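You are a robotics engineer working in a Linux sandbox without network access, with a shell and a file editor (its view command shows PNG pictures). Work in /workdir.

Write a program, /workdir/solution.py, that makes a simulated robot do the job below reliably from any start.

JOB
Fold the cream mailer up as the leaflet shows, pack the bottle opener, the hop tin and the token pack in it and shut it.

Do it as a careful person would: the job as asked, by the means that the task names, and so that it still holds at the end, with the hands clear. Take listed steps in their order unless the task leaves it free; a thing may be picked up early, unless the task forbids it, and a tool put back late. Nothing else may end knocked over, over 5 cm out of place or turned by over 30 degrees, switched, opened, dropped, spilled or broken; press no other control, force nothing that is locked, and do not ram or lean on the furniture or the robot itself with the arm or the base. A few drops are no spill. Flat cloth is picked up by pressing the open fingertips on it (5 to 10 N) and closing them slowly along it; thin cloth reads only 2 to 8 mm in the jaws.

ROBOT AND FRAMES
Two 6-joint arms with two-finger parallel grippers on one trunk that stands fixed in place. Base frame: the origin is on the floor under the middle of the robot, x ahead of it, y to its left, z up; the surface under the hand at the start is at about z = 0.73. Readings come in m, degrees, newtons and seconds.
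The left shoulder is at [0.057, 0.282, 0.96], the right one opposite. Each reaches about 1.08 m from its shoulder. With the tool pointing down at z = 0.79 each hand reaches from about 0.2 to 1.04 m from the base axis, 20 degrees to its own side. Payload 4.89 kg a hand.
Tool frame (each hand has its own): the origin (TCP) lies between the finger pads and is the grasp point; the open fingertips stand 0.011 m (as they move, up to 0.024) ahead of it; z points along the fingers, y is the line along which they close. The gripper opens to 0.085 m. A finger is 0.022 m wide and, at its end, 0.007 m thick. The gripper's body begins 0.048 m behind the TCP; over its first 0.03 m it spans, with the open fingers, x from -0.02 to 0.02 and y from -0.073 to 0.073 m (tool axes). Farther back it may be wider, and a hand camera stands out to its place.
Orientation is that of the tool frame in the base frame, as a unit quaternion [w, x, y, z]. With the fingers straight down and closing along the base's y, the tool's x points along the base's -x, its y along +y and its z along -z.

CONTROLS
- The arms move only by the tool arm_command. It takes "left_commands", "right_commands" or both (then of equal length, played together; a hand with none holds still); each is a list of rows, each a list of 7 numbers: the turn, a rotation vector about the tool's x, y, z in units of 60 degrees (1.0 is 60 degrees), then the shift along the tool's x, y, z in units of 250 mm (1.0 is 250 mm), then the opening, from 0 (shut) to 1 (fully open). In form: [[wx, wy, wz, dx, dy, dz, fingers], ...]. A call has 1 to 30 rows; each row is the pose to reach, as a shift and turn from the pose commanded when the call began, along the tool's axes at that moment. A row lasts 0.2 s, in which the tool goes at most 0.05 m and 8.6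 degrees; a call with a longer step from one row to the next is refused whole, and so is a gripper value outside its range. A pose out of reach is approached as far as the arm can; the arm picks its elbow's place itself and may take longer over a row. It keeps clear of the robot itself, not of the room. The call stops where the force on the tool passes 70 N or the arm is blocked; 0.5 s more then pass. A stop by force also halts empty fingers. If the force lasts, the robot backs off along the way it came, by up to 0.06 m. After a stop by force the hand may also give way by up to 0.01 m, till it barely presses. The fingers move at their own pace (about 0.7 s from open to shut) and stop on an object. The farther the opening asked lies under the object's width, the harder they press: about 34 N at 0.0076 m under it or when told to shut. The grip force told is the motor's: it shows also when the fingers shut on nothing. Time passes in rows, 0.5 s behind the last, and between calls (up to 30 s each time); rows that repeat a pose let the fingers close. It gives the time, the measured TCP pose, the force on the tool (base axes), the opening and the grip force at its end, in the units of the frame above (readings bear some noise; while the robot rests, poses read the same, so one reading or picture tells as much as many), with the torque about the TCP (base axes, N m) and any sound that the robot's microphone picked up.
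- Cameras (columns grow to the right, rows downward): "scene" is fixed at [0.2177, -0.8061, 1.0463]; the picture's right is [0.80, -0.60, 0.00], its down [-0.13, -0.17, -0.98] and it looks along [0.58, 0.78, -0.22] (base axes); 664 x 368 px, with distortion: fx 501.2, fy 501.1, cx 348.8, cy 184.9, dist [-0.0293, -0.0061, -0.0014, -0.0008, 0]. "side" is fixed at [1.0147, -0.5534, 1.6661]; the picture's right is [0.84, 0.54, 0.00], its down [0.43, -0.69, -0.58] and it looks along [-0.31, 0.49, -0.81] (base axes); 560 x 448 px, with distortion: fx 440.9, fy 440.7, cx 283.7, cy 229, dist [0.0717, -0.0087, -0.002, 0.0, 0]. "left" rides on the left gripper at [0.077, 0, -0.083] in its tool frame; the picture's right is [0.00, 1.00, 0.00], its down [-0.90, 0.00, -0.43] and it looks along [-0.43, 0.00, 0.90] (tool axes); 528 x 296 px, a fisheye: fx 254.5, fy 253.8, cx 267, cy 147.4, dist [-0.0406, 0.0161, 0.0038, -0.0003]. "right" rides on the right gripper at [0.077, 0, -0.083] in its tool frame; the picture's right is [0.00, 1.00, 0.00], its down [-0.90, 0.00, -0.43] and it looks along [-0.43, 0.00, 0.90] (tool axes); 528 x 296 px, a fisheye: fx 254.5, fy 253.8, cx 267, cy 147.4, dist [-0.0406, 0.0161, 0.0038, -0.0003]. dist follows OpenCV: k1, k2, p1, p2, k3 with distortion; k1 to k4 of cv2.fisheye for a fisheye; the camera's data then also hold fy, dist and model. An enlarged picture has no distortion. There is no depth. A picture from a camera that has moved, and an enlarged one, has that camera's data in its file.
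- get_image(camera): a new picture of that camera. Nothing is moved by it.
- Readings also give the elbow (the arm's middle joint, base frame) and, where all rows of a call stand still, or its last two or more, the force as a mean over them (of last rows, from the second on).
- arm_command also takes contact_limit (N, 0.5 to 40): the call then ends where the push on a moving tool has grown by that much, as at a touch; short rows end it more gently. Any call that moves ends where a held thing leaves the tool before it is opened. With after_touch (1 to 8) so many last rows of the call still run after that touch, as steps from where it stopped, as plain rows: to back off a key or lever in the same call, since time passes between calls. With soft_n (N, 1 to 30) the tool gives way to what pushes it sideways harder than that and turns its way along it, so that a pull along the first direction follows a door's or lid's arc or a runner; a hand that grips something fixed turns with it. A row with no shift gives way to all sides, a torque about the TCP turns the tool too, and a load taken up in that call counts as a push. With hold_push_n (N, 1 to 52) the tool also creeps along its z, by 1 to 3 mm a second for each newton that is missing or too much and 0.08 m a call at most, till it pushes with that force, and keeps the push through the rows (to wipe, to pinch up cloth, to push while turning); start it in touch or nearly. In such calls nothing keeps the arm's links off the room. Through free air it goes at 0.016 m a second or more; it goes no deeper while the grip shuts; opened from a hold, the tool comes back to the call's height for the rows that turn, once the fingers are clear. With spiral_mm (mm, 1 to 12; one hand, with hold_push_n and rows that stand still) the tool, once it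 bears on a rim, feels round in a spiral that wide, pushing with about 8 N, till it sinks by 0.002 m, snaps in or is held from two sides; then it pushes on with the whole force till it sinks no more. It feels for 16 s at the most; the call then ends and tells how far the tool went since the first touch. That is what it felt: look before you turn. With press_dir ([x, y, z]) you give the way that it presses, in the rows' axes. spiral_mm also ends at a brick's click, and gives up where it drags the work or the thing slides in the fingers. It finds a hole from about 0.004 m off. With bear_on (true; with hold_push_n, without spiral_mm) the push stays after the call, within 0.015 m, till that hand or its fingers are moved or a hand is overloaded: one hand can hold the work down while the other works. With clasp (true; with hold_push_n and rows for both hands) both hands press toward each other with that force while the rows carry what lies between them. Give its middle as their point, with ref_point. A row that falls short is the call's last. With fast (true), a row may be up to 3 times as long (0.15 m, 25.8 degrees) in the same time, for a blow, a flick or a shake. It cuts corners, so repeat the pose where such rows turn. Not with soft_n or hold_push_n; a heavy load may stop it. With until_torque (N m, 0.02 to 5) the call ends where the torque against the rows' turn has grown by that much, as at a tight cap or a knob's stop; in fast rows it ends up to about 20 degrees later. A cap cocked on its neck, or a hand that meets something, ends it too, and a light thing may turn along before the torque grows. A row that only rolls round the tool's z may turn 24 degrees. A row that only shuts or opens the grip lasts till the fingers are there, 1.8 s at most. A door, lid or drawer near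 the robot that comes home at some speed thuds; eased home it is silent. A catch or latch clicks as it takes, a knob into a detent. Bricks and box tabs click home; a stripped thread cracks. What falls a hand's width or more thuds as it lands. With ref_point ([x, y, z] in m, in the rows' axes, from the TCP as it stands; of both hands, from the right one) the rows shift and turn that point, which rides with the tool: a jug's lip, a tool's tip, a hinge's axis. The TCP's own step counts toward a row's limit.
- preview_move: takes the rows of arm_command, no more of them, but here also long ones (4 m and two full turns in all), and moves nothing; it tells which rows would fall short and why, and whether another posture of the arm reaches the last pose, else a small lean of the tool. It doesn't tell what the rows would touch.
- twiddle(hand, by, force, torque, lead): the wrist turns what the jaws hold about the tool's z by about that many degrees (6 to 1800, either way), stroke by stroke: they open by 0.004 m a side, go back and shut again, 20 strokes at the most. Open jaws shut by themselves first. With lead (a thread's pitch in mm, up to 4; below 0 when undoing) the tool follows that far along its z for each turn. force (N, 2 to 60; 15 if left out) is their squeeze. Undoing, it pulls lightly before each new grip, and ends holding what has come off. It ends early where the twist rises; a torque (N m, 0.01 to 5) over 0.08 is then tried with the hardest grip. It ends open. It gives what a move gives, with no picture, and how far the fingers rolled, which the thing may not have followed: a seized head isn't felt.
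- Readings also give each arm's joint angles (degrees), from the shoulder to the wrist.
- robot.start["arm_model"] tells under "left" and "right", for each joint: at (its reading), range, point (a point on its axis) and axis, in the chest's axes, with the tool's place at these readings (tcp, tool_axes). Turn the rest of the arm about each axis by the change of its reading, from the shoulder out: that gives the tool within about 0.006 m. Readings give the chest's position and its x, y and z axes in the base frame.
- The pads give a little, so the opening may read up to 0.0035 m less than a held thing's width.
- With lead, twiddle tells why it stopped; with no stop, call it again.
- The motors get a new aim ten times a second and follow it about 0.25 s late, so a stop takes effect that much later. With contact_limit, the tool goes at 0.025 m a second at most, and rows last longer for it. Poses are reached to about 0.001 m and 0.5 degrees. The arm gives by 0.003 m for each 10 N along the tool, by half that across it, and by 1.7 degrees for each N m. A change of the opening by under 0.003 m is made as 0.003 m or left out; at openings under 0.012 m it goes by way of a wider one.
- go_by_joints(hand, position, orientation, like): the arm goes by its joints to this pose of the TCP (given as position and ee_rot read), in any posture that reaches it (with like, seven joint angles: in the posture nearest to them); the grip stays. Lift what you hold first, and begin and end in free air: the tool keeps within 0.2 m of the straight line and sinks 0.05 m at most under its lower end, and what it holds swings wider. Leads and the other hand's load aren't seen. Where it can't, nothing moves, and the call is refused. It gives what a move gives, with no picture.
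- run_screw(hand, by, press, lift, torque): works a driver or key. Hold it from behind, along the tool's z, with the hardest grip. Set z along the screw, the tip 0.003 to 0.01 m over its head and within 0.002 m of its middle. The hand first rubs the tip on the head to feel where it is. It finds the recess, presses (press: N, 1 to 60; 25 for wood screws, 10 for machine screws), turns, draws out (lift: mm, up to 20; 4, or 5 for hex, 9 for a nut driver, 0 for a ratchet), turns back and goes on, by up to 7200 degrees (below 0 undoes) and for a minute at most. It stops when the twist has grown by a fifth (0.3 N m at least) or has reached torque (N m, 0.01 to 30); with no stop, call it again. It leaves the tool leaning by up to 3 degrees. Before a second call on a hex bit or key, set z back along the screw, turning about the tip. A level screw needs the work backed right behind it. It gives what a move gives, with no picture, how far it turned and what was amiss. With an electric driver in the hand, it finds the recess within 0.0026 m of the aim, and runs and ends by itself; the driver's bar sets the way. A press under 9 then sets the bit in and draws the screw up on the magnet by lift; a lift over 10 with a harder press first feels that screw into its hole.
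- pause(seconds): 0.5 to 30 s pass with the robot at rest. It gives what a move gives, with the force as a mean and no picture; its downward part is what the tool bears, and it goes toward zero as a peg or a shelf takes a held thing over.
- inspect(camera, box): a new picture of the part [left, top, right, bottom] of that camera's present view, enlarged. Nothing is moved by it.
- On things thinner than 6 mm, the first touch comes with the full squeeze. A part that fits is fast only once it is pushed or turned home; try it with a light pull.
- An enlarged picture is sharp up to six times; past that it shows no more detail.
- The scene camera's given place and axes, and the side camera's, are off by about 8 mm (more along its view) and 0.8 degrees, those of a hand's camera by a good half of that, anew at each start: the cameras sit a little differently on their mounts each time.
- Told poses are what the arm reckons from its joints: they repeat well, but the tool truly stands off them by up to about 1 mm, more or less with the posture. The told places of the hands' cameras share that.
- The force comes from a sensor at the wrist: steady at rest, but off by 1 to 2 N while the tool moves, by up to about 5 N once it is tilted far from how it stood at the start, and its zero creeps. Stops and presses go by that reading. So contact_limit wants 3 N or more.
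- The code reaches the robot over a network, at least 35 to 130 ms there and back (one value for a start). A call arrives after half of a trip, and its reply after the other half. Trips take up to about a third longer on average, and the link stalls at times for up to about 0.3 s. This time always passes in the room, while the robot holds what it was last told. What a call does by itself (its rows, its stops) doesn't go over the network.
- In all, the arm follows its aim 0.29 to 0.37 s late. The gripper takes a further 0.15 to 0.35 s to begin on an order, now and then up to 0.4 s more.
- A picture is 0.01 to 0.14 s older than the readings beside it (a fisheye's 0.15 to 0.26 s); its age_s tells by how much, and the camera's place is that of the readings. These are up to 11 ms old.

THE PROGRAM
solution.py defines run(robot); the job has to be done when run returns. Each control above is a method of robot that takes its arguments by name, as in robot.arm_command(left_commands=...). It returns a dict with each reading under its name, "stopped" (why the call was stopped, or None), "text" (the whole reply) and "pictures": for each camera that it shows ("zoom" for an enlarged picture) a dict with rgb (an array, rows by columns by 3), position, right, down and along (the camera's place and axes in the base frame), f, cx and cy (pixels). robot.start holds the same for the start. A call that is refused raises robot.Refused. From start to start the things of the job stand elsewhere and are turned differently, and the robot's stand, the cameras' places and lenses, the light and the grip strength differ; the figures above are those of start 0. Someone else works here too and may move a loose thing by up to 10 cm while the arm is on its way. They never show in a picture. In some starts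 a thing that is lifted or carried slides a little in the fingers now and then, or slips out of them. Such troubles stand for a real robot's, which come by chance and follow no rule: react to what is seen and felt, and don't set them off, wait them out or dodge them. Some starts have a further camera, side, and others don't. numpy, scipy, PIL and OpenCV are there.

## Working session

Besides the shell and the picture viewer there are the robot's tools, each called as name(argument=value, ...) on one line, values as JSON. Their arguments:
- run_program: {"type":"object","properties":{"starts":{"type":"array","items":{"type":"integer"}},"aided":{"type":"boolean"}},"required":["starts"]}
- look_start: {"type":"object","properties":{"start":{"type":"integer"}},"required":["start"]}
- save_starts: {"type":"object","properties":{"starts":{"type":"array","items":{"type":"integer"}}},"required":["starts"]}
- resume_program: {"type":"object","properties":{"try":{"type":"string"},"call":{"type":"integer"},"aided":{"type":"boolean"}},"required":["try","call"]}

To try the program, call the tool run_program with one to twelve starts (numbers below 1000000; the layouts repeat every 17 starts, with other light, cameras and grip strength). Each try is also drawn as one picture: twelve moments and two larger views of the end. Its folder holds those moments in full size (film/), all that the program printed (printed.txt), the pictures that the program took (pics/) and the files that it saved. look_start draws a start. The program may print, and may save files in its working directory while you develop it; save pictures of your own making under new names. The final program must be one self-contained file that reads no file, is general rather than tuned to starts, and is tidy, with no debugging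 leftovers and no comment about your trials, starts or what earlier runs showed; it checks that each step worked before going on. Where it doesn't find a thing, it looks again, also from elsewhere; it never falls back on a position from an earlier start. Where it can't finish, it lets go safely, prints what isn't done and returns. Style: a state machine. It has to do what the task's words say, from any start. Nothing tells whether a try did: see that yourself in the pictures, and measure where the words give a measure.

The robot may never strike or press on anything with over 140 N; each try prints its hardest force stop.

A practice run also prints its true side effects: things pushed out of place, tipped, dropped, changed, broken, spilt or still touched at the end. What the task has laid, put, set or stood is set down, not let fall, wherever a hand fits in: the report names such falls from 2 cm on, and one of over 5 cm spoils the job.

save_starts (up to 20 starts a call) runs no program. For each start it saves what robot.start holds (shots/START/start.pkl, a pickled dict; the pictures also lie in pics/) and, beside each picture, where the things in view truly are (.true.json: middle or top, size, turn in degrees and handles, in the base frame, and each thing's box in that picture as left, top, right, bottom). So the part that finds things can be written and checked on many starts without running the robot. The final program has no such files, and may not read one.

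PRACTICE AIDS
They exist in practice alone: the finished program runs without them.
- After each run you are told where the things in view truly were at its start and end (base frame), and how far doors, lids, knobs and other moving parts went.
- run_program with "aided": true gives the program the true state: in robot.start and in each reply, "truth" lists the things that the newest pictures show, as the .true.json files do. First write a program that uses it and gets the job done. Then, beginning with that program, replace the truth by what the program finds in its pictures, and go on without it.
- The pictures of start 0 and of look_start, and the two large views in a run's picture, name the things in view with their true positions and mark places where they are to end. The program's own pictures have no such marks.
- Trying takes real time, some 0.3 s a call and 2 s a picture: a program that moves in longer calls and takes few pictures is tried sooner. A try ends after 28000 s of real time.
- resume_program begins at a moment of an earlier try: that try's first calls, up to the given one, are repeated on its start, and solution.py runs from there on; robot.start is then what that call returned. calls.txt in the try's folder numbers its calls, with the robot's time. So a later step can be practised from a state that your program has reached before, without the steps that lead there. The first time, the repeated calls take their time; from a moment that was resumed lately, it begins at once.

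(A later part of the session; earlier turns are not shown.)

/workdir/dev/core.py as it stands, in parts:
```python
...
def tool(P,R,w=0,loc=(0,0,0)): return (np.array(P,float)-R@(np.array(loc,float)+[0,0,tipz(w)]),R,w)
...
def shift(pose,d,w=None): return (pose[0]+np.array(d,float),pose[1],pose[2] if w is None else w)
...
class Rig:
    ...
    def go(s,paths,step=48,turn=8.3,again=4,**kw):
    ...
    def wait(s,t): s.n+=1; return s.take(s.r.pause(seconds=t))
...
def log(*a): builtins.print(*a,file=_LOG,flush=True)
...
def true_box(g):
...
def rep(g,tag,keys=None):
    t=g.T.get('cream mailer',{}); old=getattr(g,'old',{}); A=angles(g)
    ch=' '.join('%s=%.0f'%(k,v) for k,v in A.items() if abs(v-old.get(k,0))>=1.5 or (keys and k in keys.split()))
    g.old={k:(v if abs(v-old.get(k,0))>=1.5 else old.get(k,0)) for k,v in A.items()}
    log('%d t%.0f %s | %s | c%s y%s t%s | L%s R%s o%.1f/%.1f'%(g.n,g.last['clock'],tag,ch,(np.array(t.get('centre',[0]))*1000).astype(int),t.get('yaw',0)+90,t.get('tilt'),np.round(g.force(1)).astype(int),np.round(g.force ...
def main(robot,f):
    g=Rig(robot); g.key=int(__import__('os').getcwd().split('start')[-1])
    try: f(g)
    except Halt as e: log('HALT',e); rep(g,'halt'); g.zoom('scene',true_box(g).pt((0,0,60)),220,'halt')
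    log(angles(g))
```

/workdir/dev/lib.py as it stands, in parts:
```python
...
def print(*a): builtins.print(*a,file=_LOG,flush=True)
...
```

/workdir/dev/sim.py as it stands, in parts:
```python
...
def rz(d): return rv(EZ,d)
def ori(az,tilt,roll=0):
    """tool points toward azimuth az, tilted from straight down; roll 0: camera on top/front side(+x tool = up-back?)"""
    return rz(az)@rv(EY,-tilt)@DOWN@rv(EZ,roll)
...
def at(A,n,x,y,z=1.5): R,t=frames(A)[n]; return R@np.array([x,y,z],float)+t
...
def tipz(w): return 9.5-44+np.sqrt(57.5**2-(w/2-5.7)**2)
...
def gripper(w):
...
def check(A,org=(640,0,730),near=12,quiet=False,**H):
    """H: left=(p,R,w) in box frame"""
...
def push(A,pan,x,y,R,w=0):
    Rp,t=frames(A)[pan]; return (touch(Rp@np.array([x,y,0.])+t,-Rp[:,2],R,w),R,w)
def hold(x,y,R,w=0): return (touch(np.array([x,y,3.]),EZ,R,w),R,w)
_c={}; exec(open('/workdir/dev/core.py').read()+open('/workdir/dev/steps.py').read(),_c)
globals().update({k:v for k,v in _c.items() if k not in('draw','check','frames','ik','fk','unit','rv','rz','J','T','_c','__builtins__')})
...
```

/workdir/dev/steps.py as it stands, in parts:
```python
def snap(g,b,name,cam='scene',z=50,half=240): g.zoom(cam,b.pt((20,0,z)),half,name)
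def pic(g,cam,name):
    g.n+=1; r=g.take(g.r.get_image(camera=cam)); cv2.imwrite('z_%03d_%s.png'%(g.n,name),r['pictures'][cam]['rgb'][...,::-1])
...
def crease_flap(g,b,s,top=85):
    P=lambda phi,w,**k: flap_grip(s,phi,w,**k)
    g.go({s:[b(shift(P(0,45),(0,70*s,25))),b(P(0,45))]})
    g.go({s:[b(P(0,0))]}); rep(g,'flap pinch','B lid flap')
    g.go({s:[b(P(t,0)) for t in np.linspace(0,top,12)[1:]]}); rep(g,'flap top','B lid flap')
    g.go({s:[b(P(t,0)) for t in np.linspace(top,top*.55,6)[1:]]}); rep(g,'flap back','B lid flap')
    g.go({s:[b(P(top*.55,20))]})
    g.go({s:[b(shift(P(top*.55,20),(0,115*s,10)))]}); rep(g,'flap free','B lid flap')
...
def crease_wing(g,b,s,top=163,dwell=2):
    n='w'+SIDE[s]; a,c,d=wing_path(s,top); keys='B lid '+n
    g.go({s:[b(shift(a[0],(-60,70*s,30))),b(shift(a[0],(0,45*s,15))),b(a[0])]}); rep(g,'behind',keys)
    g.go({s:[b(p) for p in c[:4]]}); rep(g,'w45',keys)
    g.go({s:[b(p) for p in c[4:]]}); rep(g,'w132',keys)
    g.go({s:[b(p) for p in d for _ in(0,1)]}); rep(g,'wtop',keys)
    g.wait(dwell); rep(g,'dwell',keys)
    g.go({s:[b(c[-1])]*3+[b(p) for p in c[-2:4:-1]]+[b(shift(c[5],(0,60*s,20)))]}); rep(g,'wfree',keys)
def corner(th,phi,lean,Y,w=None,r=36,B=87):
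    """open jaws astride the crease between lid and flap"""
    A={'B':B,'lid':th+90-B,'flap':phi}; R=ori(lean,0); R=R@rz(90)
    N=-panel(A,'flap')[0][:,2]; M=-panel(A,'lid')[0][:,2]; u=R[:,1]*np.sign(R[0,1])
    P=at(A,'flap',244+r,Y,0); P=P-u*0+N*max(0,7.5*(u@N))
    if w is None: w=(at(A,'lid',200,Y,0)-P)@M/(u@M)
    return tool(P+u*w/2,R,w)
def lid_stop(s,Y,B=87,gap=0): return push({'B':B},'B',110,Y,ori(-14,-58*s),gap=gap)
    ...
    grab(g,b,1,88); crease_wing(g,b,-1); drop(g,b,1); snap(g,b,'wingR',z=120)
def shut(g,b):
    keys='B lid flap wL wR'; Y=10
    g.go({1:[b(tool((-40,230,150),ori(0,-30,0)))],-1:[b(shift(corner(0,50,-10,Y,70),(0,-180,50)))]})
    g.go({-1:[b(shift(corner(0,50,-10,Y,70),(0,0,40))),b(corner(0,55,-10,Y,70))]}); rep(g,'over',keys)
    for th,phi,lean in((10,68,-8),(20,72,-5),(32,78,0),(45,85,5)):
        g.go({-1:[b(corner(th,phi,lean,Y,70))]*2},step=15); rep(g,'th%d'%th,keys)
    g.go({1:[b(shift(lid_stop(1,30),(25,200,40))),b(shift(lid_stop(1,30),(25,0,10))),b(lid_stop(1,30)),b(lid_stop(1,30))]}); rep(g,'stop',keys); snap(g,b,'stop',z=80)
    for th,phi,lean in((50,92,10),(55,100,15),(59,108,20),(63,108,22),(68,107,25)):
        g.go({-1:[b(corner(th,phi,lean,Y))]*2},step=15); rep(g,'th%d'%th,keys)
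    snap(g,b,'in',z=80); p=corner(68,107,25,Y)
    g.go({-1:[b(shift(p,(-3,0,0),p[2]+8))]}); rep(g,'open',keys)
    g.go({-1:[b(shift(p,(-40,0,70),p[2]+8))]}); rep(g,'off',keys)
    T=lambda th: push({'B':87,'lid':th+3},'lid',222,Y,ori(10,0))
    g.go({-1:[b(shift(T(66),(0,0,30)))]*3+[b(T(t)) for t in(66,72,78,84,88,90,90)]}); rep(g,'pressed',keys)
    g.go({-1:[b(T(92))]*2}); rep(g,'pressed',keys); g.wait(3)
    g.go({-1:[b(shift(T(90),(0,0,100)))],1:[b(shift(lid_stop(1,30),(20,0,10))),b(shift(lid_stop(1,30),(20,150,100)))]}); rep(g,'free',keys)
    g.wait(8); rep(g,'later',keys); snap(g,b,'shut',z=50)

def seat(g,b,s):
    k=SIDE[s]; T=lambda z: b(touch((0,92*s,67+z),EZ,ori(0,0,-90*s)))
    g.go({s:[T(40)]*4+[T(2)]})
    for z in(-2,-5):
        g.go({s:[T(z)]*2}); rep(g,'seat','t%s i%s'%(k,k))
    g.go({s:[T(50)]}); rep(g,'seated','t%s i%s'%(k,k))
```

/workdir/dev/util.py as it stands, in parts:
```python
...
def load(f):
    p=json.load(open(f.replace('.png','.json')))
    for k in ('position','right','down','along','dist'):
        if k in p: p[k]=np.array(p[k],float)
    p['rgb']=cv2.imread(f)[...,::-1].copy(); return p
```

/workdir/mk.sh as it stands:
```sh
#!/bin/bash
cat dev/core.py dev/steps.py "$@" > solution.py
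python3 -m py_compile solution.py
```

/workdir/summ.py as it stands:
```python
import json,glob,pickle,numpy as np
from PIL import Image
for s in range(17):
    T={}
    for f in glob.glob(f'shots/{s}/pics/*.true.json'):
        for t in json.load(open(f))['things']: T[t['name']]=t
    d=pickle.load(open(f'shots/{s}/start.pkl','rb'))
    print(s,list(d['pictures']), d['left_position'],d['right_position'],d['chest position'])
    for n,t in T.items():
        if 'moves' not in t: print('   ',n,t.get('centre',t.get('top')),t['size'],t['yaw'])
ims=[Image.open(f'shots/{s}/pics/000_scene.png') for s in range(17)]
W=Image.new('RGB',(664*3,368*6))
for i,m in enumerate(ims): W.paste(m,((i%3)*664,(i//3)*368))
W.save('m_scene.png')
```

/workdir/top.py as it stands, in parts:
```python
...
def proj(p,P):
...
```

```bash
cd /workdir && python3 - <<'E'
s=open('dev/steps.py').read()
i=s.index('def shut('); j=s.index('def seat(')
s=s[:i]+'''def shut(g,b,top=118):
    keys='B lid flap wL wR'; Y=50; S=lid_stop(1,75,90,-1.5); C=lambda th,phi,lean,w=None,r=37: corner(th,phi,lean,Y,w,r,90)
    g.go({1:[b(tool((-40,260,150),ori(0,-30,0))),b(shift(S,(25,170,60))),b(shift(S,(20,0,5)))],-1:[b(shift(C(0,42,-10,75,48),(-20,-200,50)))]})
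    g.go({1:[b(S),b(S)]},step=10); rep(g,'stop',keys)
    g.go({-1:[b(shift(C(0,42,-10,75,48),(0,0,35))),b(C(0,42,-10,75,48))]}); rep(g,'over',keys)
    g.go({-1:[b(C(th,phi,lean,75,r)) for th,phi,lean,r in((4,55,-10,48),(12,66,-10,48),(22,74,-8,47),(32,82,-4,46),(32,82,-4,46))]},step=15); rep(g,'th32',keys)
    for th,phi,lean,r in((42,90,2,44),(48,100,10,41),(53,110,17,39),(58,top,22,37),(63,top-2,24,37),(68,top-6,25,37)):
        g.go({-1:[b(C(th,phi,lean,None,r))]*2},step=15); rep(g,'th%d'%th,keys)
    snap(g,b,'in',z=80)
    def rear(th,a,lean,w):
        R=ori(lean,0,-90); return tool(at({'B':90,'lid':th},'lid',124.5+a,Y,0),R,w,(0,np.sign(R[0,1])*w/2,0))
    g.go({-1:[b(rear(69,78,20,70))]*2}); rep(g,'open',keys)
    g.go({-1:[b(rear(t,80,l,70)) for t,l in((74,15),(80,10),(85,5),(89,3),(89,3))]},step=8); rep(g,'down',keys)
    g.go({-1:[b(shift(rear(89,80,3,70),(0,0,40)))]}); rep(g,'off',keys)
    T=lambda th: push({'B':90,'lid':th},'lid',228,0,ori(10,0))
    g.go({-1:[b(shift(T(70),(0,0,10)))]*3+[b(T(t)) for t in(72,78,84,88,90,90)]}); rep(g,'pressed',keys)
    g.go({-1:[b(T(92))]*2}); rep(g,'pressed',keys); g.wait(3)
    g.go({-1:[b(shift(T(90),(0,0,100)))],1:[b(shift(S,(20,0,10))),b(shift(S,(20,150,100)))]}); rep(g,'free',keys)
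    g.wait(8); rep(g,'later',keys); snap(g,b,'shut',z=50)
'''+s[j:]
s=s.replace("R=ori(lean,0); R=R@rz(90)","R=ori(lean,0,-90)")
open('dev/steps.py','w').write(s)
E
cat > /tmp/c1.py <<'E'
exec(open('/workdir/dev/sim.py').read())
org=(600,61,730)
A0=dict(F=88,B=90,eFL=90,eFR=90,eBL=90,eBR=90,oL=90,oR=90,tL=90,tR=90,iL=90,iR=90)
for th,phi,lean,w,r in((0,42,-10,75,48),(32,82,-4,75,46),(42,90,2,None,44),(58,118,22,None,37),(68,112,25,None,37)):
    p=corner(th,phi,lean,50,w,r,90); A=dict(A0,lid=th,flap=phi,wL=92,wR=92); print(th,phi,round(p[2],1))
    G,S=check(A,org,right=p,left=lid_stop(1,75,90))
for w in(0,25,31,54,60,75,81):
    P,l=gripper(w); h=tipz(w)-P[:,2]; print(w,[int(np.abs(P[(abs(h-z)<3)&(l!='cam'),1]).max()) for z in range(10,125,10)])
E
python3 /tmp/c1.py; sed -n '168,176p' runs/026_start18/calls.txt; cat > dev/e23.py <<'E'
def job(g):
    pic(g,'scene','a'); b=true_box(g); log(b)
    shut(g,b)
def run(robot): main(robot,job)
E
./mk.sh dev/e23.py
```

```text
0 42 75
  r q[ 30  54  36  81  85 -61] low pad 209 arm 175 | pad/flap 0.0, fol/flap 6.0
  l q[ -6  47  89 104  37 -30] low drv 39 arm 115 | pad/B 0.0, pad/lid 2.9, pad/eBL 6.3, pad/oL 5.4, pad/tL 8.4, pad/iL 8.0, pad/wL 6.2, fol/B 3.6, fol/lid 3.9, fol/eBL 7.4, fol/oL 6.5, fol/tL 11.1, fol/iL 9.6, fol/wL 8.2
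  HH 81 (drv-pad) AA 209 AG 150
32 82 75
  r q[ 34  42  68 107  88 -56] low pad 143 arm 175 | pad/flap 0.0, fol/flap 9.5
  l q[ -6  47  89 104  37 -30] low drv 39 arm 115 | pad/B 0.0, pad/lid 3.4, pad/eBL 6.3, pad/oL 5.4, pad/tL 8.4, pad/iL 8.0, pad/wL 7.4, fol/B 3.6, fol/lid 4.4, fol/eBL 7.4, fol/oL 6.5, fol/tL 11.1, fol/iL 9.6, fol/wL 9.5
  HH 64 (cpl-pad) AA 170 AG 138
42 90 59.4
  r q[ 36  40  77 118  91 -54] low pad 125 arm 175 | pad/lid -0.2, pad/flap -0.2, fol/lid 9.7, fol/flap 9.7
  l q[ -6  47  89 104  37 -30] low drv 39 arm 115 | pad/B 0.0, pad/lid 3.7, pad/eBL 6.3, pad/oL 5.4, pad/tL 8.4, pad/iL 8.0, pad/wL 7.7, fol/B 3.6, fol/lid 4.6, fol/eBL 7.4, fol/oL 6.5, fol/tL 11.1, fol/iL 9.6, fol/wL 9.8
  HH 74 (cpl-pad) AA 171 AG 143
58 118 43.1
  r q[ 40  38  91 147 104 -52] low pad 88 arm 175 | pad/lid -0.1, pad/flap -0.1, fol/lid 9.7, fol/flap 9.3
  l q[ -6  47  89 104  37 -30] low drv 39 arm 115 | pad/B 0.0, pad/lid 4.0, pad/eBL 6.3, pad/oL 5.4, pad/tL 8.4, pad/iL 8.0, pad/wL 8.1, fol/B 3.6, fol/lid 4.9, fol/eBL 7.4, fol/oL 6.5, fol/tL 11.1, fol/iL 9.6, fol/wL 10.1
  HH 79 (fol-pad) AA 168 AG 161
68 112 49.7
  r q[ 41  40  93 153 106 -51] low pad 69 arm 175 | pad/F 6.5, pad/lid 0.1, pad/flap 0.1, fol/F 10.6, fol/lid 10.0, fol/flap 9.4
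  l q[ -6  47  89 104  37 -30] low drv 39 arm 115 | pad/B 0.0, pad/lid 4.2, pad/eBL 6.3, pad/oL 5.4, pad/tL 8.4, pad/iL 8.0, pad/wL 8.3, fol/B 3.6, fol/lid 5.1, fol/eBL 7.4, fol/oL 6.5, fol/tL 11.1, fol/iL 9.6, fol/wL 10.3
  HH 74 (pad-pad) AA 170 AG 170
0 [13, 14, 17, 25, 32, 40, 48, 61, 63, 57, 40, 39]
25 [25, 26, 29, 37, 44, 49, 53, 59, 64, 64, 45, 39]
31 [28, 29, 32, 40, 47, 52, 55, 60, 65, 65, 46, 39]
54 [40, 41, 44, 52, 58, 60, 62, 64, 67, 69, 56, 39]
60 [43, 44, 47, 55, 61, 62, 64, 65, 67, 70, 56, 39]
75 [50, 51, 54, 62, 69, 68, 68, 68, 68, 70, 62, 39]
81 [53, 54, 57, 65, 72, 71, 70, 69, 68, 70, 39, 39]
168 334.4 s pause
169 337.6 s arm_command
170 338.9 s arm_command
171 339.9 s arm_command
172 340.0 s inspect
173 343.1 s arm_command
174 345.5 s arm_command
175 347.0 s arm_command
176 348.2 s arm_command
```

resume_program(try="026_start18", call=172, aided=true)

```text
start 18: the program ran to its end; ended at 385 s after 21 calls; force stops 0; side effects: none; picture: runs/027_start18/film.png
truly, at the start (base frame, m): cream mailer middle [0.666, 0.11, 0.731], turned -88.0 degrees; bottle opener middle [0.716, 0.437, 0.739], turned 91.0 degrees; cream mailer inside top [0.67, 0.11, 0.733], turned -88.0 degrees; hop tin middle [0.805, 0.394, 0.739], turned -58.0 degrees; token pack middle [0.705, -0.196, 0.739], turned -145.0 degrees; cream mailer right inner wall middle [0.672, -0.095, 0.731], turned to 0.0 degrees (shut 90.0, open 0.0); cream mailer right wall top middle [0.671, -0.06, 0.731], turned to 0.0 degrees (shut 90.0, open 0.0); cream mailer right outer wall middle [0.67, -0.025, 0.731], turned to 0.0 degrees (shut 90.0, open 0.0); cream mailer right front ear middle [0.578, -0.02, 0.731], turned to -0.0 degrees (shut 90.0, open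 0.0); cream mailer right back ear middle [0.761, -0.015, 0.731], turned to 0.0 degrees (shut 90.0, open 0.0); cream mailer right lid wing middle [0.855, 0.0, 0.731], turned to 0.0 degrees (shut 90.0, open 0.0); cream mailer front wall middle [0.573, 0.107, 0.731], turned to 0.0 degrees (shut 90.0, open 0.0); cream mailer back wall middle [0.759, 0.112, 0.731], turned to -0.0 degrees (shut 90.0, open 0.0); cream mailer left inner wall middle [0.66, 0.314, 0.731], turned to 0.0 degrees (shut 90.0, open 0.0); cream mailer left wall top middle [0.661, 0.279, 0.731], turned to 0.0 degrees (shut 90.0, open 0.0); cream mailer lid middle [0.85, 0.115, 0.731], turned to -0.0 degrees (shut 90.0, open 0.0)
truly, at the end (base frame, m): cream mailer middle [0.597, 0.062, 0.731], turned -93.0 degrees; bottle opener middle [0.625, 0.066, 0.742], turned -78.0 degrees; cream mailer inside top [0.601, 0.062, 0.733], turned -93.0 degrees; hop tin middle [0.569, 0.1, 0.742], turned -59.0 degrees; token pack middle [0.563, 0.013, 0.742], turned -91.0 degrees; cream mailer lid middle [0.597, 0.062, 0.792], turned to 91.1 degrees (shut 90.0, open 0.0); cream mailer front wall middle [0.535, 0.065, 0.763], turned to 89.2 degrees (shut 90.0, open 0.0); cream mailer tuck flap middle [0.538, 0.065, 0.762], turned to 88.5 degrees (shut 90.0, open 0.0); cream mailer right wall top middle [0.591, -0.038, 0.795], turned to 81.3 degrees (shut 90.0, open 0.0); cream mailer left wall top middle [0.602, 0.162, 0.795], turned to 86.5 degrees (shut 90.0, open 0.0); cream mailer right lid wing middle [0.592, -0.029, 0.769], turned to 91.9 degrees (shut 90.0, open 0.0); cream mailer left lid wing middle [0.602, 0.153, 0.769], turned to 92.0 degrees (shut 90.0, open 0.0); cream mailer right front ear middle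 [0.557, -0.036, 0.762], turned to 89.5 degrees (shut 90.0, open 0.0); cream mailer right inner wall middle [0.592, -0.034, 0.765], turned to 98.0 degrees (shut 90.0, open 0.0); cream mailer back wall middle [0.657, 0.059, 0.763], turned to 91.1 degrees (shut 90.0, open 0.0); cream mailer left inner wall middle [0.602, 0.158, 0.764], turned to 92.8 degrees (shut 90.0, open 0.0)
truly, parts that move: cream mailer right inner wall turns from 90 (shut) to 0 (open) degrees: 0 at the start, 0 to 98.8 on the way, 98 at the end; cream mailer right wall top turns from 90 (shut) to 0 (open) degrees: 0 at the start, 0 to 81.3 on the way, 81.3 at the end; cream mailer right outer wall turns from 90 (shut) to 0 (open) degrees: 0 at the start, 0 to 89.6 on the way, 89.6 at the end; cream mailer right front ear turns from 90 (shut) to 0 (open) degrees: -0 at the start, -0 to 89.6 on the way, 89.5 at the end; cream mailer right back ear turns from 90 (shut) to 0 (open) degrees: 0 at the start, 0 to 89.6 on the way, 89.5 at the end; cream mailer right lid wing turns from 90 (shut) to 0 (open) degrees: 0 at the start, 0 to 161 on the way, 91.9 at the end; cream mailer front wall turns from 90 (shut) to 0 (open) degrees: 0 at the start, 0 to 90 on the way, 89.2 at the end; cream mailer back wall turns from 90 (shut) to 0 (open) degrees: -0 at the start, -0 to 91.2 on the way, 91.1 at the end
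```

```bash
cd /workdir && cat runs/027_start18/log.txt
```

```text
Box(600.0,61.0,-4.0)
3 t350 stop | F=89 B=89 lid=-1 flap=40 eFL=90 eBL=90 oL=90 tL=86 iL=93 wL=92 eBR=90 tR=81 wR=92 | c[598  61 731] y-3.0 t0 | L[4 1 2] R[0 0 0] o0.0/75.5
4 t352 over | B=89 lid=0 flap=40 wL=92 wR=92 | c[598  61 731] y-3.0 t0 | L[4 0 1] R[0 0 0] o0.0/75.5
5 t354 th32 | B=91 lid=32 flap=82 wL=92 wR=92 | c[598  61 731] y-3.0 t0 | L[4 0 1] R[-1 -1  4] o0.0/76.2
6 t355 th42 | B=91 lid=42 flap=90 wL=92 wR=92 | c[599  61 731] y-4.0 t0 | L[6 0 1] R[-2 -1  3] o0.0/59.9
7 t356 th48 | B=91 lid=47 flap=102 wL=92 wR=92 | c[600  61 731] y-4.0 t0 | L[6 0 2] R[-2  0  3] o0.0/54.4
8 t358 th53 | B=91 lid=51 flap=111 wL=92 wR=92 | c[600  61 731] y-4.0 t0 | L[5 0 2] R[-2  0  3] o0.0/48.1
9 t358 th58 | B=91 lid=55 flap=118 wL=92 wR=92 | c[600  61 731] y-4.0 t0 | L[6 0 2] R[-2  2  4] o0.0/44.4
10 t360 th63 | B=91 lid=60 flap=118 wL=92 wR=92 | c[600  61 731] y-4.0 t0 | L[6 0 2] R[-2  0  6] o0.0/44.8
11 t361 th68 | B=91 lid=66 flap=113 wL=92 wR=92 | c[600  61 731] y-4.0 t0 | L[6 0 2] R[-2  2  4] o0.0/50.3
13 t362 open | B=91 lid=66 flap=103 wL=92 wR=92 | c[599  61 731] y-3.0 t0 | L[4 1 2] R[4 1 4] o0.0/70.7
14 t364 down | B=91 lid=88 flap=92 wL=92 wR=92 | c[597  62 731] y-3.0 t0 | L[4 1 1] R[-1  0  2] o0.0/70.3
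15 t365 off | B=91 lid=88 flap=92 wL=92 wR=92 | c[597  62 731] y-3.0 t0 | L[3 1 1] R[ 0  0 -1] o0.0/69.9
16 t369 pressed | B=91 lid=90 flap=90 wL=92 wR=92 | c[597  62 731] y-3.0 t0 | L[3 1 1] R[0 0 2] o0.0/0.0
17 t370 pressed | B=91 lid=91 flap=88 wL=92 wR=92 | c[597  62 731] y-3.0 t0 | L[3 1 1] R[1 0 4] o0.0/0.0
19 t377 free | B=91 lid=91 flap=88 wL=92 eFR=90 iR=98 wR=92 | c[597  62 731] y-3.0 t0 | L[3 0 2] R[1 0 0] o0.0/0.0
20 t385 later | B=91 lid=91 flap=88 wL=92 wR=92 | c[597  62 731] y-3.0 t0 | L[3 0 2] R[1 0 1] o0.0/0.0
{'F': 89.2, 'B': 91.1, 'lid': 91.1, 'flap': 88.5, 'eFL': 89.5, 'eBL': 89.6, 'oL': 89.6, 'tL': 86.5, 'iL': 92.8, 'wL': 92.0, 'eFR': 89.5, 'eBR': 89.5, 'tR': 81.3, 'iR': 98.0, 'wR': 91.9}
```

View /workdir/runs/027_start18/z_021_shut.png

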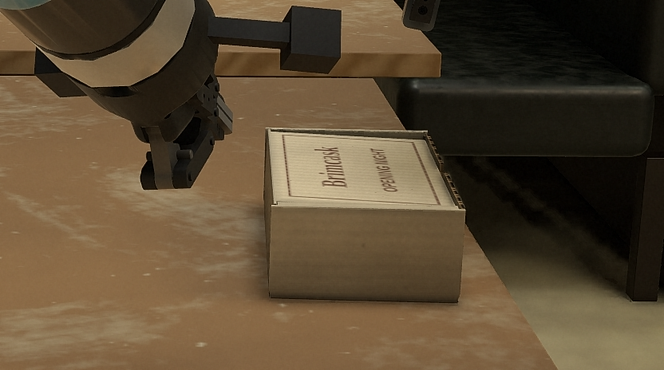

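```bash
cd /workdir
cp -r dev dev_aided_ok; python3 summ.py 2>/dev/null | cut -c1-150
```

```text
0 ['scene', 'right', 'left', 'side'] [0.6133, 0.2719, 1.0461] [0.6747, -0.3454, 1.0647] [-0.0002, -0.0001, 0.9599]
    cream mailer [0.806, -0.091, 0.731] [0.206, 0.123, 0.003] 43.0
    bottle opener [0.862, 0.229, 0.739] [0.12, 0.038, 0.018] -94.0
    cream mailer inside [0.803, -0.088, 0.733] [0.162, 0.096] 43.0
    hop tin [0.66, 0.359, 0.739] [0.054, 0.054, 0.019] -175.0
    token pack [0.735, -0.421, 0.739] [0.075, 0.046, 0.018] 179.0
1 ['scene', 'right', 'left', 'side'] [0.6568, 0.3936, 1.039] [0.556, -0.0705, 1.0698] [0.0, -0.0, 0.9598]
    cream mailer [0.666, 0.11, 0.731] [0.206, 0.123, 0.003] -88.0
    bottle opener [0.716, 0.437, 0.739] [0.12, 0.038, 0.018] 91.0
    cream mailer inside [0.67, 0.11, 0.733] [0.162, 0.096] -88.0
    hop tin [0.805, 0.394, 0.739] [0.054, 0.054, 0.019] -58.0
    token pack [0.705, -0.196, 0.739] [0.075, 0.046, 0.018] -145.0
2 ['scene', 'right', 'left', 'side'] [0.5818, 0.4972, 1.0385] [0.5596, -0.0333, 0.9967] [-0.0, -0.0, 0.9598]
    cream mailer [0.74, 0.153, 0.731] [0.206, 0.123, 0.003] 64.0
    bottle opener [0.649, 0.463, 0.739] [0.12, 0.038, 0.018] -67.0
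    cream mailer inside [0.736, 0.155, 0.733] [0.162, 0.096] 64.0
    hop tin [0.837, 0.443, 0.739] [0.054, 0.054, 0.019] -170.0
    token pack [0.97, -0.198, 0.739] [0.075, 0.046, 0.018] -109.0
3 ['scene', 'right', 'left', 'side'] [0.6206, 0.472, 1.0353] [0.6015, -0.094, 0.9862] [-0.0002, 0.0, 0.9602]
    cream mailer [0.56, -0.003, 0.731] [0.206, 0.123, 0.003] 42.0
    bottle opener [0.562, 0.434, 0.739] [0.12, 0.038, 0.018] -75.0
    cream mailer inside [0.557, 0.0, 0.733] [0.162, 0.096] 42.0
    hop tin [0.674, 0.498, 0.739] [0.054, 0.054, 0.019] 59.0
    token pack [0.629, -0.288, 0.739] [0.075, 0.046, 0.018] -67.0
4 ['scene', 'right', 'left', 'side'] [0.517, 0.3992, 1.0616] [0.5605, -0.0076, 1.0065] [-0.0001, 0.0001, 0.9601]
    cream mailer [0.79, 0.267, 0.731] [0.206, 0.123, 0.003] 152.0
    bottle opener [0.807, 0.57, 0.739] [0.12, 0.038, 0.018] -4.0
    cream mailer inside [0.788, 0.263, 0.733] [0.162, 0.096] 152.0
    hop tin [0.845, 0.477, 0.739] [0.054, 0.054, 0.019] 173.0
    token pack [0.887, -0.203, 0.739] [0.075, 0.046, 0.018] 37.0
5 ['scene', 'right', 'left', 'side'] [0.5122, 0.3098, 1.0294] [0.598, -0.2046, 1.0377] [-0.0001, 0.0, 0.9601]
    cream mailer [0.607, -0.006, 0.731] [0.206, 0.123, 0.003] -107.0
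    bottle opener [0.546, 0.314, 0.739] [0.12, 0.038, 0.018] -37.0
    cream mailer inside [0.611, -0.007, 0.733] [0.162, 0.096] -107.0
    hop tin [0.664, 0.386, 0.739] [0.054, 0.054, 0.019] 82.0
    token pack [0.641, -0.401, 0.739] [0.075, 0.046, 0.018] -175.0
6 ['scene', 'right', 'left', 'side'] [0.6892, 0.3305, 1.0486] [0.6821, -0.2116, 0.9709] [-0.0001, -0.0001, 0.9601]
    cream mailer [0.656, -0.008, 0.731] [0.206, 0.123, 0.003] -102.0
    bottle opener [0.634, 0.326, 0.739] [0.12, 0.038, 0.018] -9.0
    cream mailer inside [0.66, -0.009, 0.733] [0.162, 0.096] -102.0
    hop tin [0.783, 0.359, 0.739] [0.054, 0.054, 0.019] -113.0
    token pack [0.737, -0.275, 0.739] [0.075, 0.046, 0.018] -65.0
    leaflet [0.95, 0.337, 0.863] [0.42, 0.193, 0.265] -92.0
7 ['scene', 'right', 'left', 'side'] [0.6854, 0.3767, 1.0334] [0.5484, -0.1147, 1.0544] [0.0001, -0.0001, 0.9599]
    cream mailer [0.687, 0.038, 0.731] [0.206, 0.123, 0.003] -134.0
    bottle opener [0.69, 0.38, 0.739] [0.12, 0.038, 0.018] 91.0
    cream mailer inside [0.69, 0.035, 0.733] [0.162, 0.096] -134.0
    hop tin [0.808, 0.316, 0.739] [0.054, 0.054, 0.019] -44.0
    token pack [0.67, -0.349, 0.739] [0.075, 0.046, 0.018] -160.0
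    leaflet [0.997, 0.369, 0.863] [0.42, 0.193, 0.265] -83.0
8 ['scene', 'right', 'left', 'side'] [0.5903, 0.2609, 1.0666] [0.5147, -0.2224, 1.0644] [-0.0001, 0.0001, 0.9601]
    cream mailer [0.601, -0.026, 0.731] [0.206, 0.123, 0.003] 60.0
    bottle opener [0.572, 0.263, 0.739] [0.12, 0.038, 0.018] -106.0
    cream mailer inside [0.597, -0.024, 0.733] [0.162, 0.096] 60.0
    hop tin [0.681, 0.285, 0.739] [0.054, 0.054, 0.019] -61.0
    token pack [0.482, -0.484, 0.739] [0.075, 0.046, 0.018] -88.0
9 ['scene', 'right', 'left', 'side'] [0.6854, 0.3445, 1.008] [0.5192, -0.21, 1.0184] [0.0001, -0.0, 0.96]
    cream mailer [0.646, -0.054, 0.731] [0.206, 0.123, 0.003] 3.0
    bottle opener [0.512, 0.429, 0.739] [0.12, 0.038, 0.018] -170.0
    cream mailer inside [0.646, -0.05, 0.733] [0.162, 0.096] 3.0
    hop tin [0.666, 0.356, 0.739] [0.054, 0.054, 0.019] -137.0
    token pack [0.504, -0.274, 0.739] [0.075, 0.046, 0.018] 120.0
    leaflet [0.857, 0.316, 0.863] [0.42, 0.193, 0.265] -83.0
10 ['scene', 'right', 'left', 'side'] [0.5806, 0.25, 1.0611] [0.6127, -0.1504, 1.0523] [-0.0001, 0.0, 0.9599]
    cream mailer [0.541, 0.013, 0.731] [0.206, 0.123, 0.003] -143.0
    bottle opener [0.64, 0.315, 0.739] [0.12, 0.038, 0.018] 101.0
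    cream mailer inside [0.544, 0.01, 0.733] [0.162, 0.096] -143.0
    hop tin [0.412, 0.289, 0.739] [0.054, 0.054, 0.019] 101.0
    token pack [0.595, -0.328, 0.739] [0.075, 0.046, 0.018] 28.0
11 ['scene', 'right', 'left', 'side'] [0.5457, 0.1285, 1.0252] [0.5553, -0.2857, 1.0059] [-0.0, -0.0002, 0.96]
    cream mailer [0.746, -0.174, 0.731] [0.206, 0.123, 0.003] 16.0
    bottle opener [0.715, 0.293, 0.739] [0.12, 0.038, 0.018] 65.0
    cream mailer inside [0.745, -0.17, 0.733] [0.162, 0.096] 16.0
    hop tin [0.54, 0.29, 0.739] [0.054, 0.054, 0.019] 137.0
    token pack [0.814, -0.467, 0.739] [0.075, 0.046, 0.018] -158.0
12 ['scene', 'right', 'left', 'side'] [0.6287, 0.1909, 1.0431] [0.547, -0.2438, 1.0222] [-0.0001, -0.0, 0.9599]
    cream mailer [0.582, -0.063, 0.731] [0.206, 0.123, 0.003] 134.0
    bottle opener [0.621, 0.235, 0.739] [0.12, 0.038, 0.018] 9.0
    cream mailer inside [0.579, -0.066, 0.733] [0.162, 0.096] 134.0
    hop tin [0.436, 0.278, 0.739] [0.054, 0.054, 0.019] 13.0
    token pack [0.678, -0.348, 0.739] [0.075, 0.046, 0.018] -145.0
13 ['scene', 'right', 'left', 'side'] [0.646, 0.3129, 0.9886] [0.57, -0.264, 1.034] [0.0, -0.0, 0.9601]
    cream mailer [0.636, -0.07, 0.731] [0.206, 0.123, 0.003] -73.0
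    bottle opener [0.554, 0.347, 0.739] [0.12, 0.038, 0.018] 25.0
    cream mailer inside [0.64, -0.069, 0.733] [0.162, 0.096] -73.0
    hop tin [0.781, 0.19, 0.739] [0.054, 0.054, 0.019] -6.0
    token pack [0.689, -0.385, 0.739] [0.075, 0.046, 0.018] -135.0
14 ['scene', 'right', 'left', 'side'] [0.7279, 0.3007, 0.9843] [0.5103, -0.2316, 1.0563] [0.0001, 0.0, 0.9601]
    cream mailer [0.745, 0.015, 0.731] [0.206, 0.123, 0.003] -128.0
    bottle opener [0.691, 0.363, 0.739] [0.12, 0.038, 0.018] 135.0
    cream mailer inside [0.748, 0.013, 0.733] [0.162, 0.096] -128.0
    hop tin [0.604, 0.194, 0.739] [0.054, 0.054, 0.019] -126.0
    token pack [0.815, -0.507, 0.739] [0.075, 0.046, 0.018] -147.0
    leaflet [1.091, 0.29, 0.863] [0.42, 0.193, 0.265] -94.0
15 ['scene', 'right', 'left', 'side'] [0.6671, 0.3531, 0.9887] [0.7251, -0.3225, 1.0004] [-0.0001, -0.0001, 0.9601]
    cream mailer [0.585, -0.022, 0.731] [0.206, 0.123, 0.003] -99.0
    bottle opener [0.768, 0.25, 0.739] [0.12, 0.038, 0.018] 153.0
    cream mailer inside [0.589, -0.023, 0.733] [0.162, 0.096] -99.0
    hop tin [0.787, 0.351, 0.739] [0.054, 0.054, 0.019] -169.0
    token pack [0.737, -0.346, 0.739] [0.075, 0.046, 0.018] 63.0
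    leaflet [0.988, 0.235, 0.863] [0.42, 0.193, 0.265] -78.0
16 ['scene', 'right', 'left', 'side'] [0.635, 0.339, 0.9955] [0.5549, -0.0787, 1.0374] [0.0, -0.0001, 0.96]
    cream mailer [0.673, 0.059, 0.731] [0.206, 0.123, 0.003] -61.0
    bottle opener [0.698, 0.429, 0.739] [0.12, 0.038, 0.018] -13.0
    cream mailer inside [0.677, 0.061, 0.733] [0.162, 0.096] -61.0
    hop tin [0.848, 0.42, 0.739] [0.054, 0.054, 0.019] -122.0
    token pack [0.704, -0.313, 0.739] [0.075, 0.046, 0.018] 86.0
```

```bash
cd /workdir && cat top.py; python3 - <<'E'
import pickle
d=pickle.load(open('/workdir/shots/1/start.pkl','rb'))
for c,p in d['pictures'].items(): print(c,{k:(v.shape if k=='rgb' else v) for k,v in p.items()})
print([k for k in d])
for s in range(17):
    d=pickle.load(open(f'/workdir/shots/{s}/start.pkl','rb'))
    print(s,*[(c,[round(float(x),2) for x in p['position']],round(p['f']),p['rgb'].shape[:2]) for c,p in d['pictures'].items() if c!='right'])
E
```

```text
import pickle,numpy as np,cv2,sys
def proj(p,P):
    d=P-p['position']; x=d@p['right'];y=d@p['down'];z=d@p['along']
    if p.get('model')=='fisheye':
        r=np.hypot(x,y)+1e-12;t=np.arctan2(r,z);k=p['dist'];td=t*(1+k[0]*t**2+k[1]*t**4+k[2]*t**6+k[3]*t**8)
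        return np.stack([p['f']*td*x/r+p['cx'],p['fy']*td*y/r+p['cy']],-1)
    x=x/z;y=y/z
    if 'dist' in p:
        k=p['dist'];r2=x*x+y*y;s=1+k[0]*r2+k[1]*r2**2+k[4]*r2**3
        x,y=x*s+2*k[2]*x*y+k[3]*(r2+2*x*x),y*s+k[2]*(r2+2*y*y)+2*k[3]*x*y
    u=np.stack([p['f']*x+p['cx'],p.get('fy',p['f'])*y+p['cy']],-1); u[z<0.05]=-1
    return u
if __name__=='__main__':
  out=[]
  for s in range(17):
    d=pickle.load(open(f'shots/{s}/start.pkl','rb'))
    X,Y=np.meshgrid(np.arange(1.4,0.2,-0.004),np.arange(0.8,-0.8,-0.004),indexing='ij')
    P=np.stack([X,Y,X*0+0.73],-1)
    p=d['pictures']['side'];u=proj(p,P).astype(np.float32)
    im=cv2.remap(p['rgb'],u[...,0],u[...,1],cv2.INTER_LINEAR)
    for x in np.arange(0.4,1.3,0.2): cv2.line(im,(0,int((1.4-x)/0.004)),(400,int((1.4-x)/0.004)),(0,255,255),1)
    cv2.line(im,(200,0),(200,300),(0,255,255),1)
    cv2.putText(im,str(s),(5,20),0,0.7,(255,255,0),2)
    out.append(im[:300,:400])
  while len(out)%4: out.append(out[0]*0)
  cv2.imwrite('m.png',np.vstack([np.hstack(out[i:i+4]) for i in range(0,len(out),4)])[...,::-1])
scene {'position': array([0.7209, 1.0709, 1.28  ]), 'right': array([-0.9988, -0.0482,  0.    ]), 'down': array([-0.0231,  0.4785, -0.8778]), 'along': array([ 0.0423, -0.8768, -0.479 ]), 'f': 456.1, 'cx': 348.8, 'cy': 184.9, 'fy': 456.1, 'dist': array([-0.0293, -0.0061, -0.0014, -0.0008,  0.    ]), 'model': 'radial', 'age_s': 0.033, 'rgb': (368, 664, 3)}
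right {'position': array([ 0.4785, -0.0698,  1.1519]), 'right': array([0.0013, 1.    , 0.0012]), 'down': array([ 0.9027, -0.0017,  0.4302]), 'along': array([ 4.302e-01,  5.000e-04, -9.027e-01]), 'f': 254.5, 'cx': 267.0, 'cy': 147.4, 'fy': 253.8, 'dist': array([-0.0406,  0.0161,  0.0038, -0.0003]), 'model': 'fisheye', 'age_s': 0.204, 'rgb': (296, 528, 3)}
left {'position': array([0.5792, 0.3937, 1.122 ]), 'right': array([-0.0028,  1.    , -0.0011]), 'down': array([0.9049, 0.0031, 0.4257]), 'along': array([ 4.257e-01,  2.000e-04, -9.049e-01]), 'f': 254.5, 'cx': 267.0, 'cy': 147.4, 'fy': 253.8, 'dist': array([-0.0406,  0.0161,  0.0038, -0.0003]), 'model': 'fisheye', 'age_s': 0.18, 'rgb': (296, 528, 3)}
side {'position': array([0.1925, 1.5456, 1.8083]), 'right': array([-0.9097, -0.4153,  0.    ]), 'down': array([-0.2415,  0.5291, -0.8135]), 'along': array([ 0.3378, -0.74  , -0.5816]), 'f': 601.1, 'cx': 283.7, 'cy': 229.0, 'fy': 600.8, 'dist': array([ 0.0717, -0.0087, -0.002 ,  0.    ,  0.    ]), 'model': 'radial', 'age_s': 0.024, 'rgb': (448, 560, 3)}
['stopped', 'text', 'clock', 'left_position', 'left_ee_rot', 'left_contact_force', 'left_moment', 'left_opening', 'left_grasp_force', 'left_joint angles', 'left_elbow', 'right_position', 'right_ee_rot', 'right_contact_force', 'right_moment', 'right_opening', 'right_grasp_force', 'right_joint angles', 'right_elbow', 'chest position', 'chest axes', 'pictures', 'arm_model']
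0 ('scene', [0.22, -0.81, 1.05], 501, (368, 664)) ('left', [0.54, 0.27, 1.13], 254, (296, 528)) ('side', [1.01, -0.55, 1.67], 441, (448, 560))
1 ('scene', [0.72, 1.07, 1.28], 456, (368, 664)) ('left', [0.58, 0.39, 1.12], 254, (296, 528)) ('side', [0.19, 1.55, 1.81], 601, (448, 560))
2 ('scene', [-0.03, 0.76, 1.07], 501, (368, 664)) ('left', [0.5, 0.5, 1.12], 254, (296, 528)) ('side', [1.05, 0.64, 1.66], 388, (448, 560))
3 ('scene', [0.12, -0.71, 1.06], 501, (368, 664)) ('left', [0.54, 0.47, 1.12], 254, (296, 528)) ('side', [0.97, 0.62, 1.57], 388, (448, 560))
4 ('scene', [0.4, 1.0, 1.26], 486, (368, 664)) ('left', [0.44, 0.4, 1.14], 254, (296, 528)) ('side', [0.07, 1.44, 1.84], 601, (448, 560))
5 ('scene', [0.32, 0.9, 1.26], 501, (368, 664)) ('left', [0.44, 0.31, 1.11], 254, (296, 528)) ('side', [0.91, 0.64, 1.62], 360, (448, 560))
6 ('scene', [0.07, 0.71, 1.17], 501, (368, 664)) ('left', [0.61, 0.33, 1.13], 254, (296, 528)) ('side', [0.31, -0.3, 1.64], 449, (448, 560))
7 ('scene', [0.3, 0.93, 1.07], 501, (368, 664)) ('left', [0.61, 0.38, 1.12], 254, (296, 528)) ('side', [0.38, -0.72, 1.38], 484, (448, 560))
8 ('scene', [-0.03, 0.82, 1.12], 501, (368, 664)) ('left', [0.51, 0.26, 1.15], 254, (296, 528)) ('side', [0.02, -0.41, 1.72], 472, (448, 560))
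9 ('scene', [0.32, 0.93, 1.12], 482, (368, 664)) ('left', [0.61, 0.34, 1.09], 254, (296, 528)) ('side', [-0.16, 0.92, 1.54], 601, (448, 560))
10 ('scene', [0.09, -0.74, 1.14], 501, (368, 664)) ('left', [0.5, 0.25, 1.14], 254, (296, 528)) ('side', [0.95, 0.5, 1.55], 404, (448, 560))
11 ('scene', [0.03, 0.71, 1.1], 501, (368, 664)) ('left', [0.47, 0.13, 1.11], 254, (296, 528)) ('side', [0.35, 1.02, 1.71], 601, (448, 560))
12 ('scene', [0.35, 0.94, 1.09], 501, (368, 664)) ('left', [0.55, 0.19, 1.13], 254, (296, 528)) ('side', [-0.05, 0.95, 1.59], 601, (448, 560))
13 ('scene', [0.16, 0.81, 1.17], 501, (368, 664)) ('left', [0.57, 0.31, 1.07], 254, (296, 528)) ('side', [0.94, -0.67, 1.54], 461, (448, 560))
14 ('scene', [0.34, 0.79, 1.3], 449, (368, 664)) ('left', [0.65, 0.3, 1.07], 254, (296, 528)) ('side', [0.79, -0.79, 1.6], 388, (448, 560))
15 ('scene', [0.45, -0.84, 1.19], 478, (368, 664)) ('left', [0.59, 0.35, 1.07], 254, (296, 528)) ('side', [0.99, 0.94, 1.65], 601, (448, 560))
16 ('scene', [0.02, 0.7, 1.25], 486, (368, 664)) ('left', [0.56, 0.34, 1.08], 254, (296, 528)) ('side', [0.32, -0.63, 1.4], 546, (448, 560))
```

```bash
cd /workdir && cat > /tmp/t.py <<'E'
import pickle,numpy as np,cv2,sys
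sys.path.insert(0,'/workdir')
from top import proj
out=[]
for s in range(17):
    d=pickle.load(open(f'/workdir/shots/{s}/start.pkl','rb'))
    X,Y=np.meshgrid(np.arange(1.3,0.25,-0.004),np.arange(0.8,-0.8,-0.004),indexing='ij')
    P=np.stack([X,Y,X*0+0.73],-1)
    p=d['pictures']['side'];u=proj(p,P).astype(np.float32)
    im=cv2.remap(p['rgb'],u[...,0],u[...,1],cv2.INTER_LINEAR)
    for x in np.arange(0.4,1.3,0.2): cv2.line(im,(0,int((1.3-x)/0.004)),(400,int((1.3-x)/0.004)),(0,255,255),1)
    cv2.line(im,(200,0),(200,300),(0,255,255),1)
    cv2.putText(im,str(s),(5,20),0,0.7,(255,255,0),2)
    out.append(im[:262,:400])
while len(out)%4: out.append(out[0]*0)
cv2.imwrite('/workdir/m.png',np.vstack([np.hstack(out[i:i+4]) for i in range(0,len(out),4)])[...,::-1])
E
python3 /tmp/t.py
```

```text
(no output)
```

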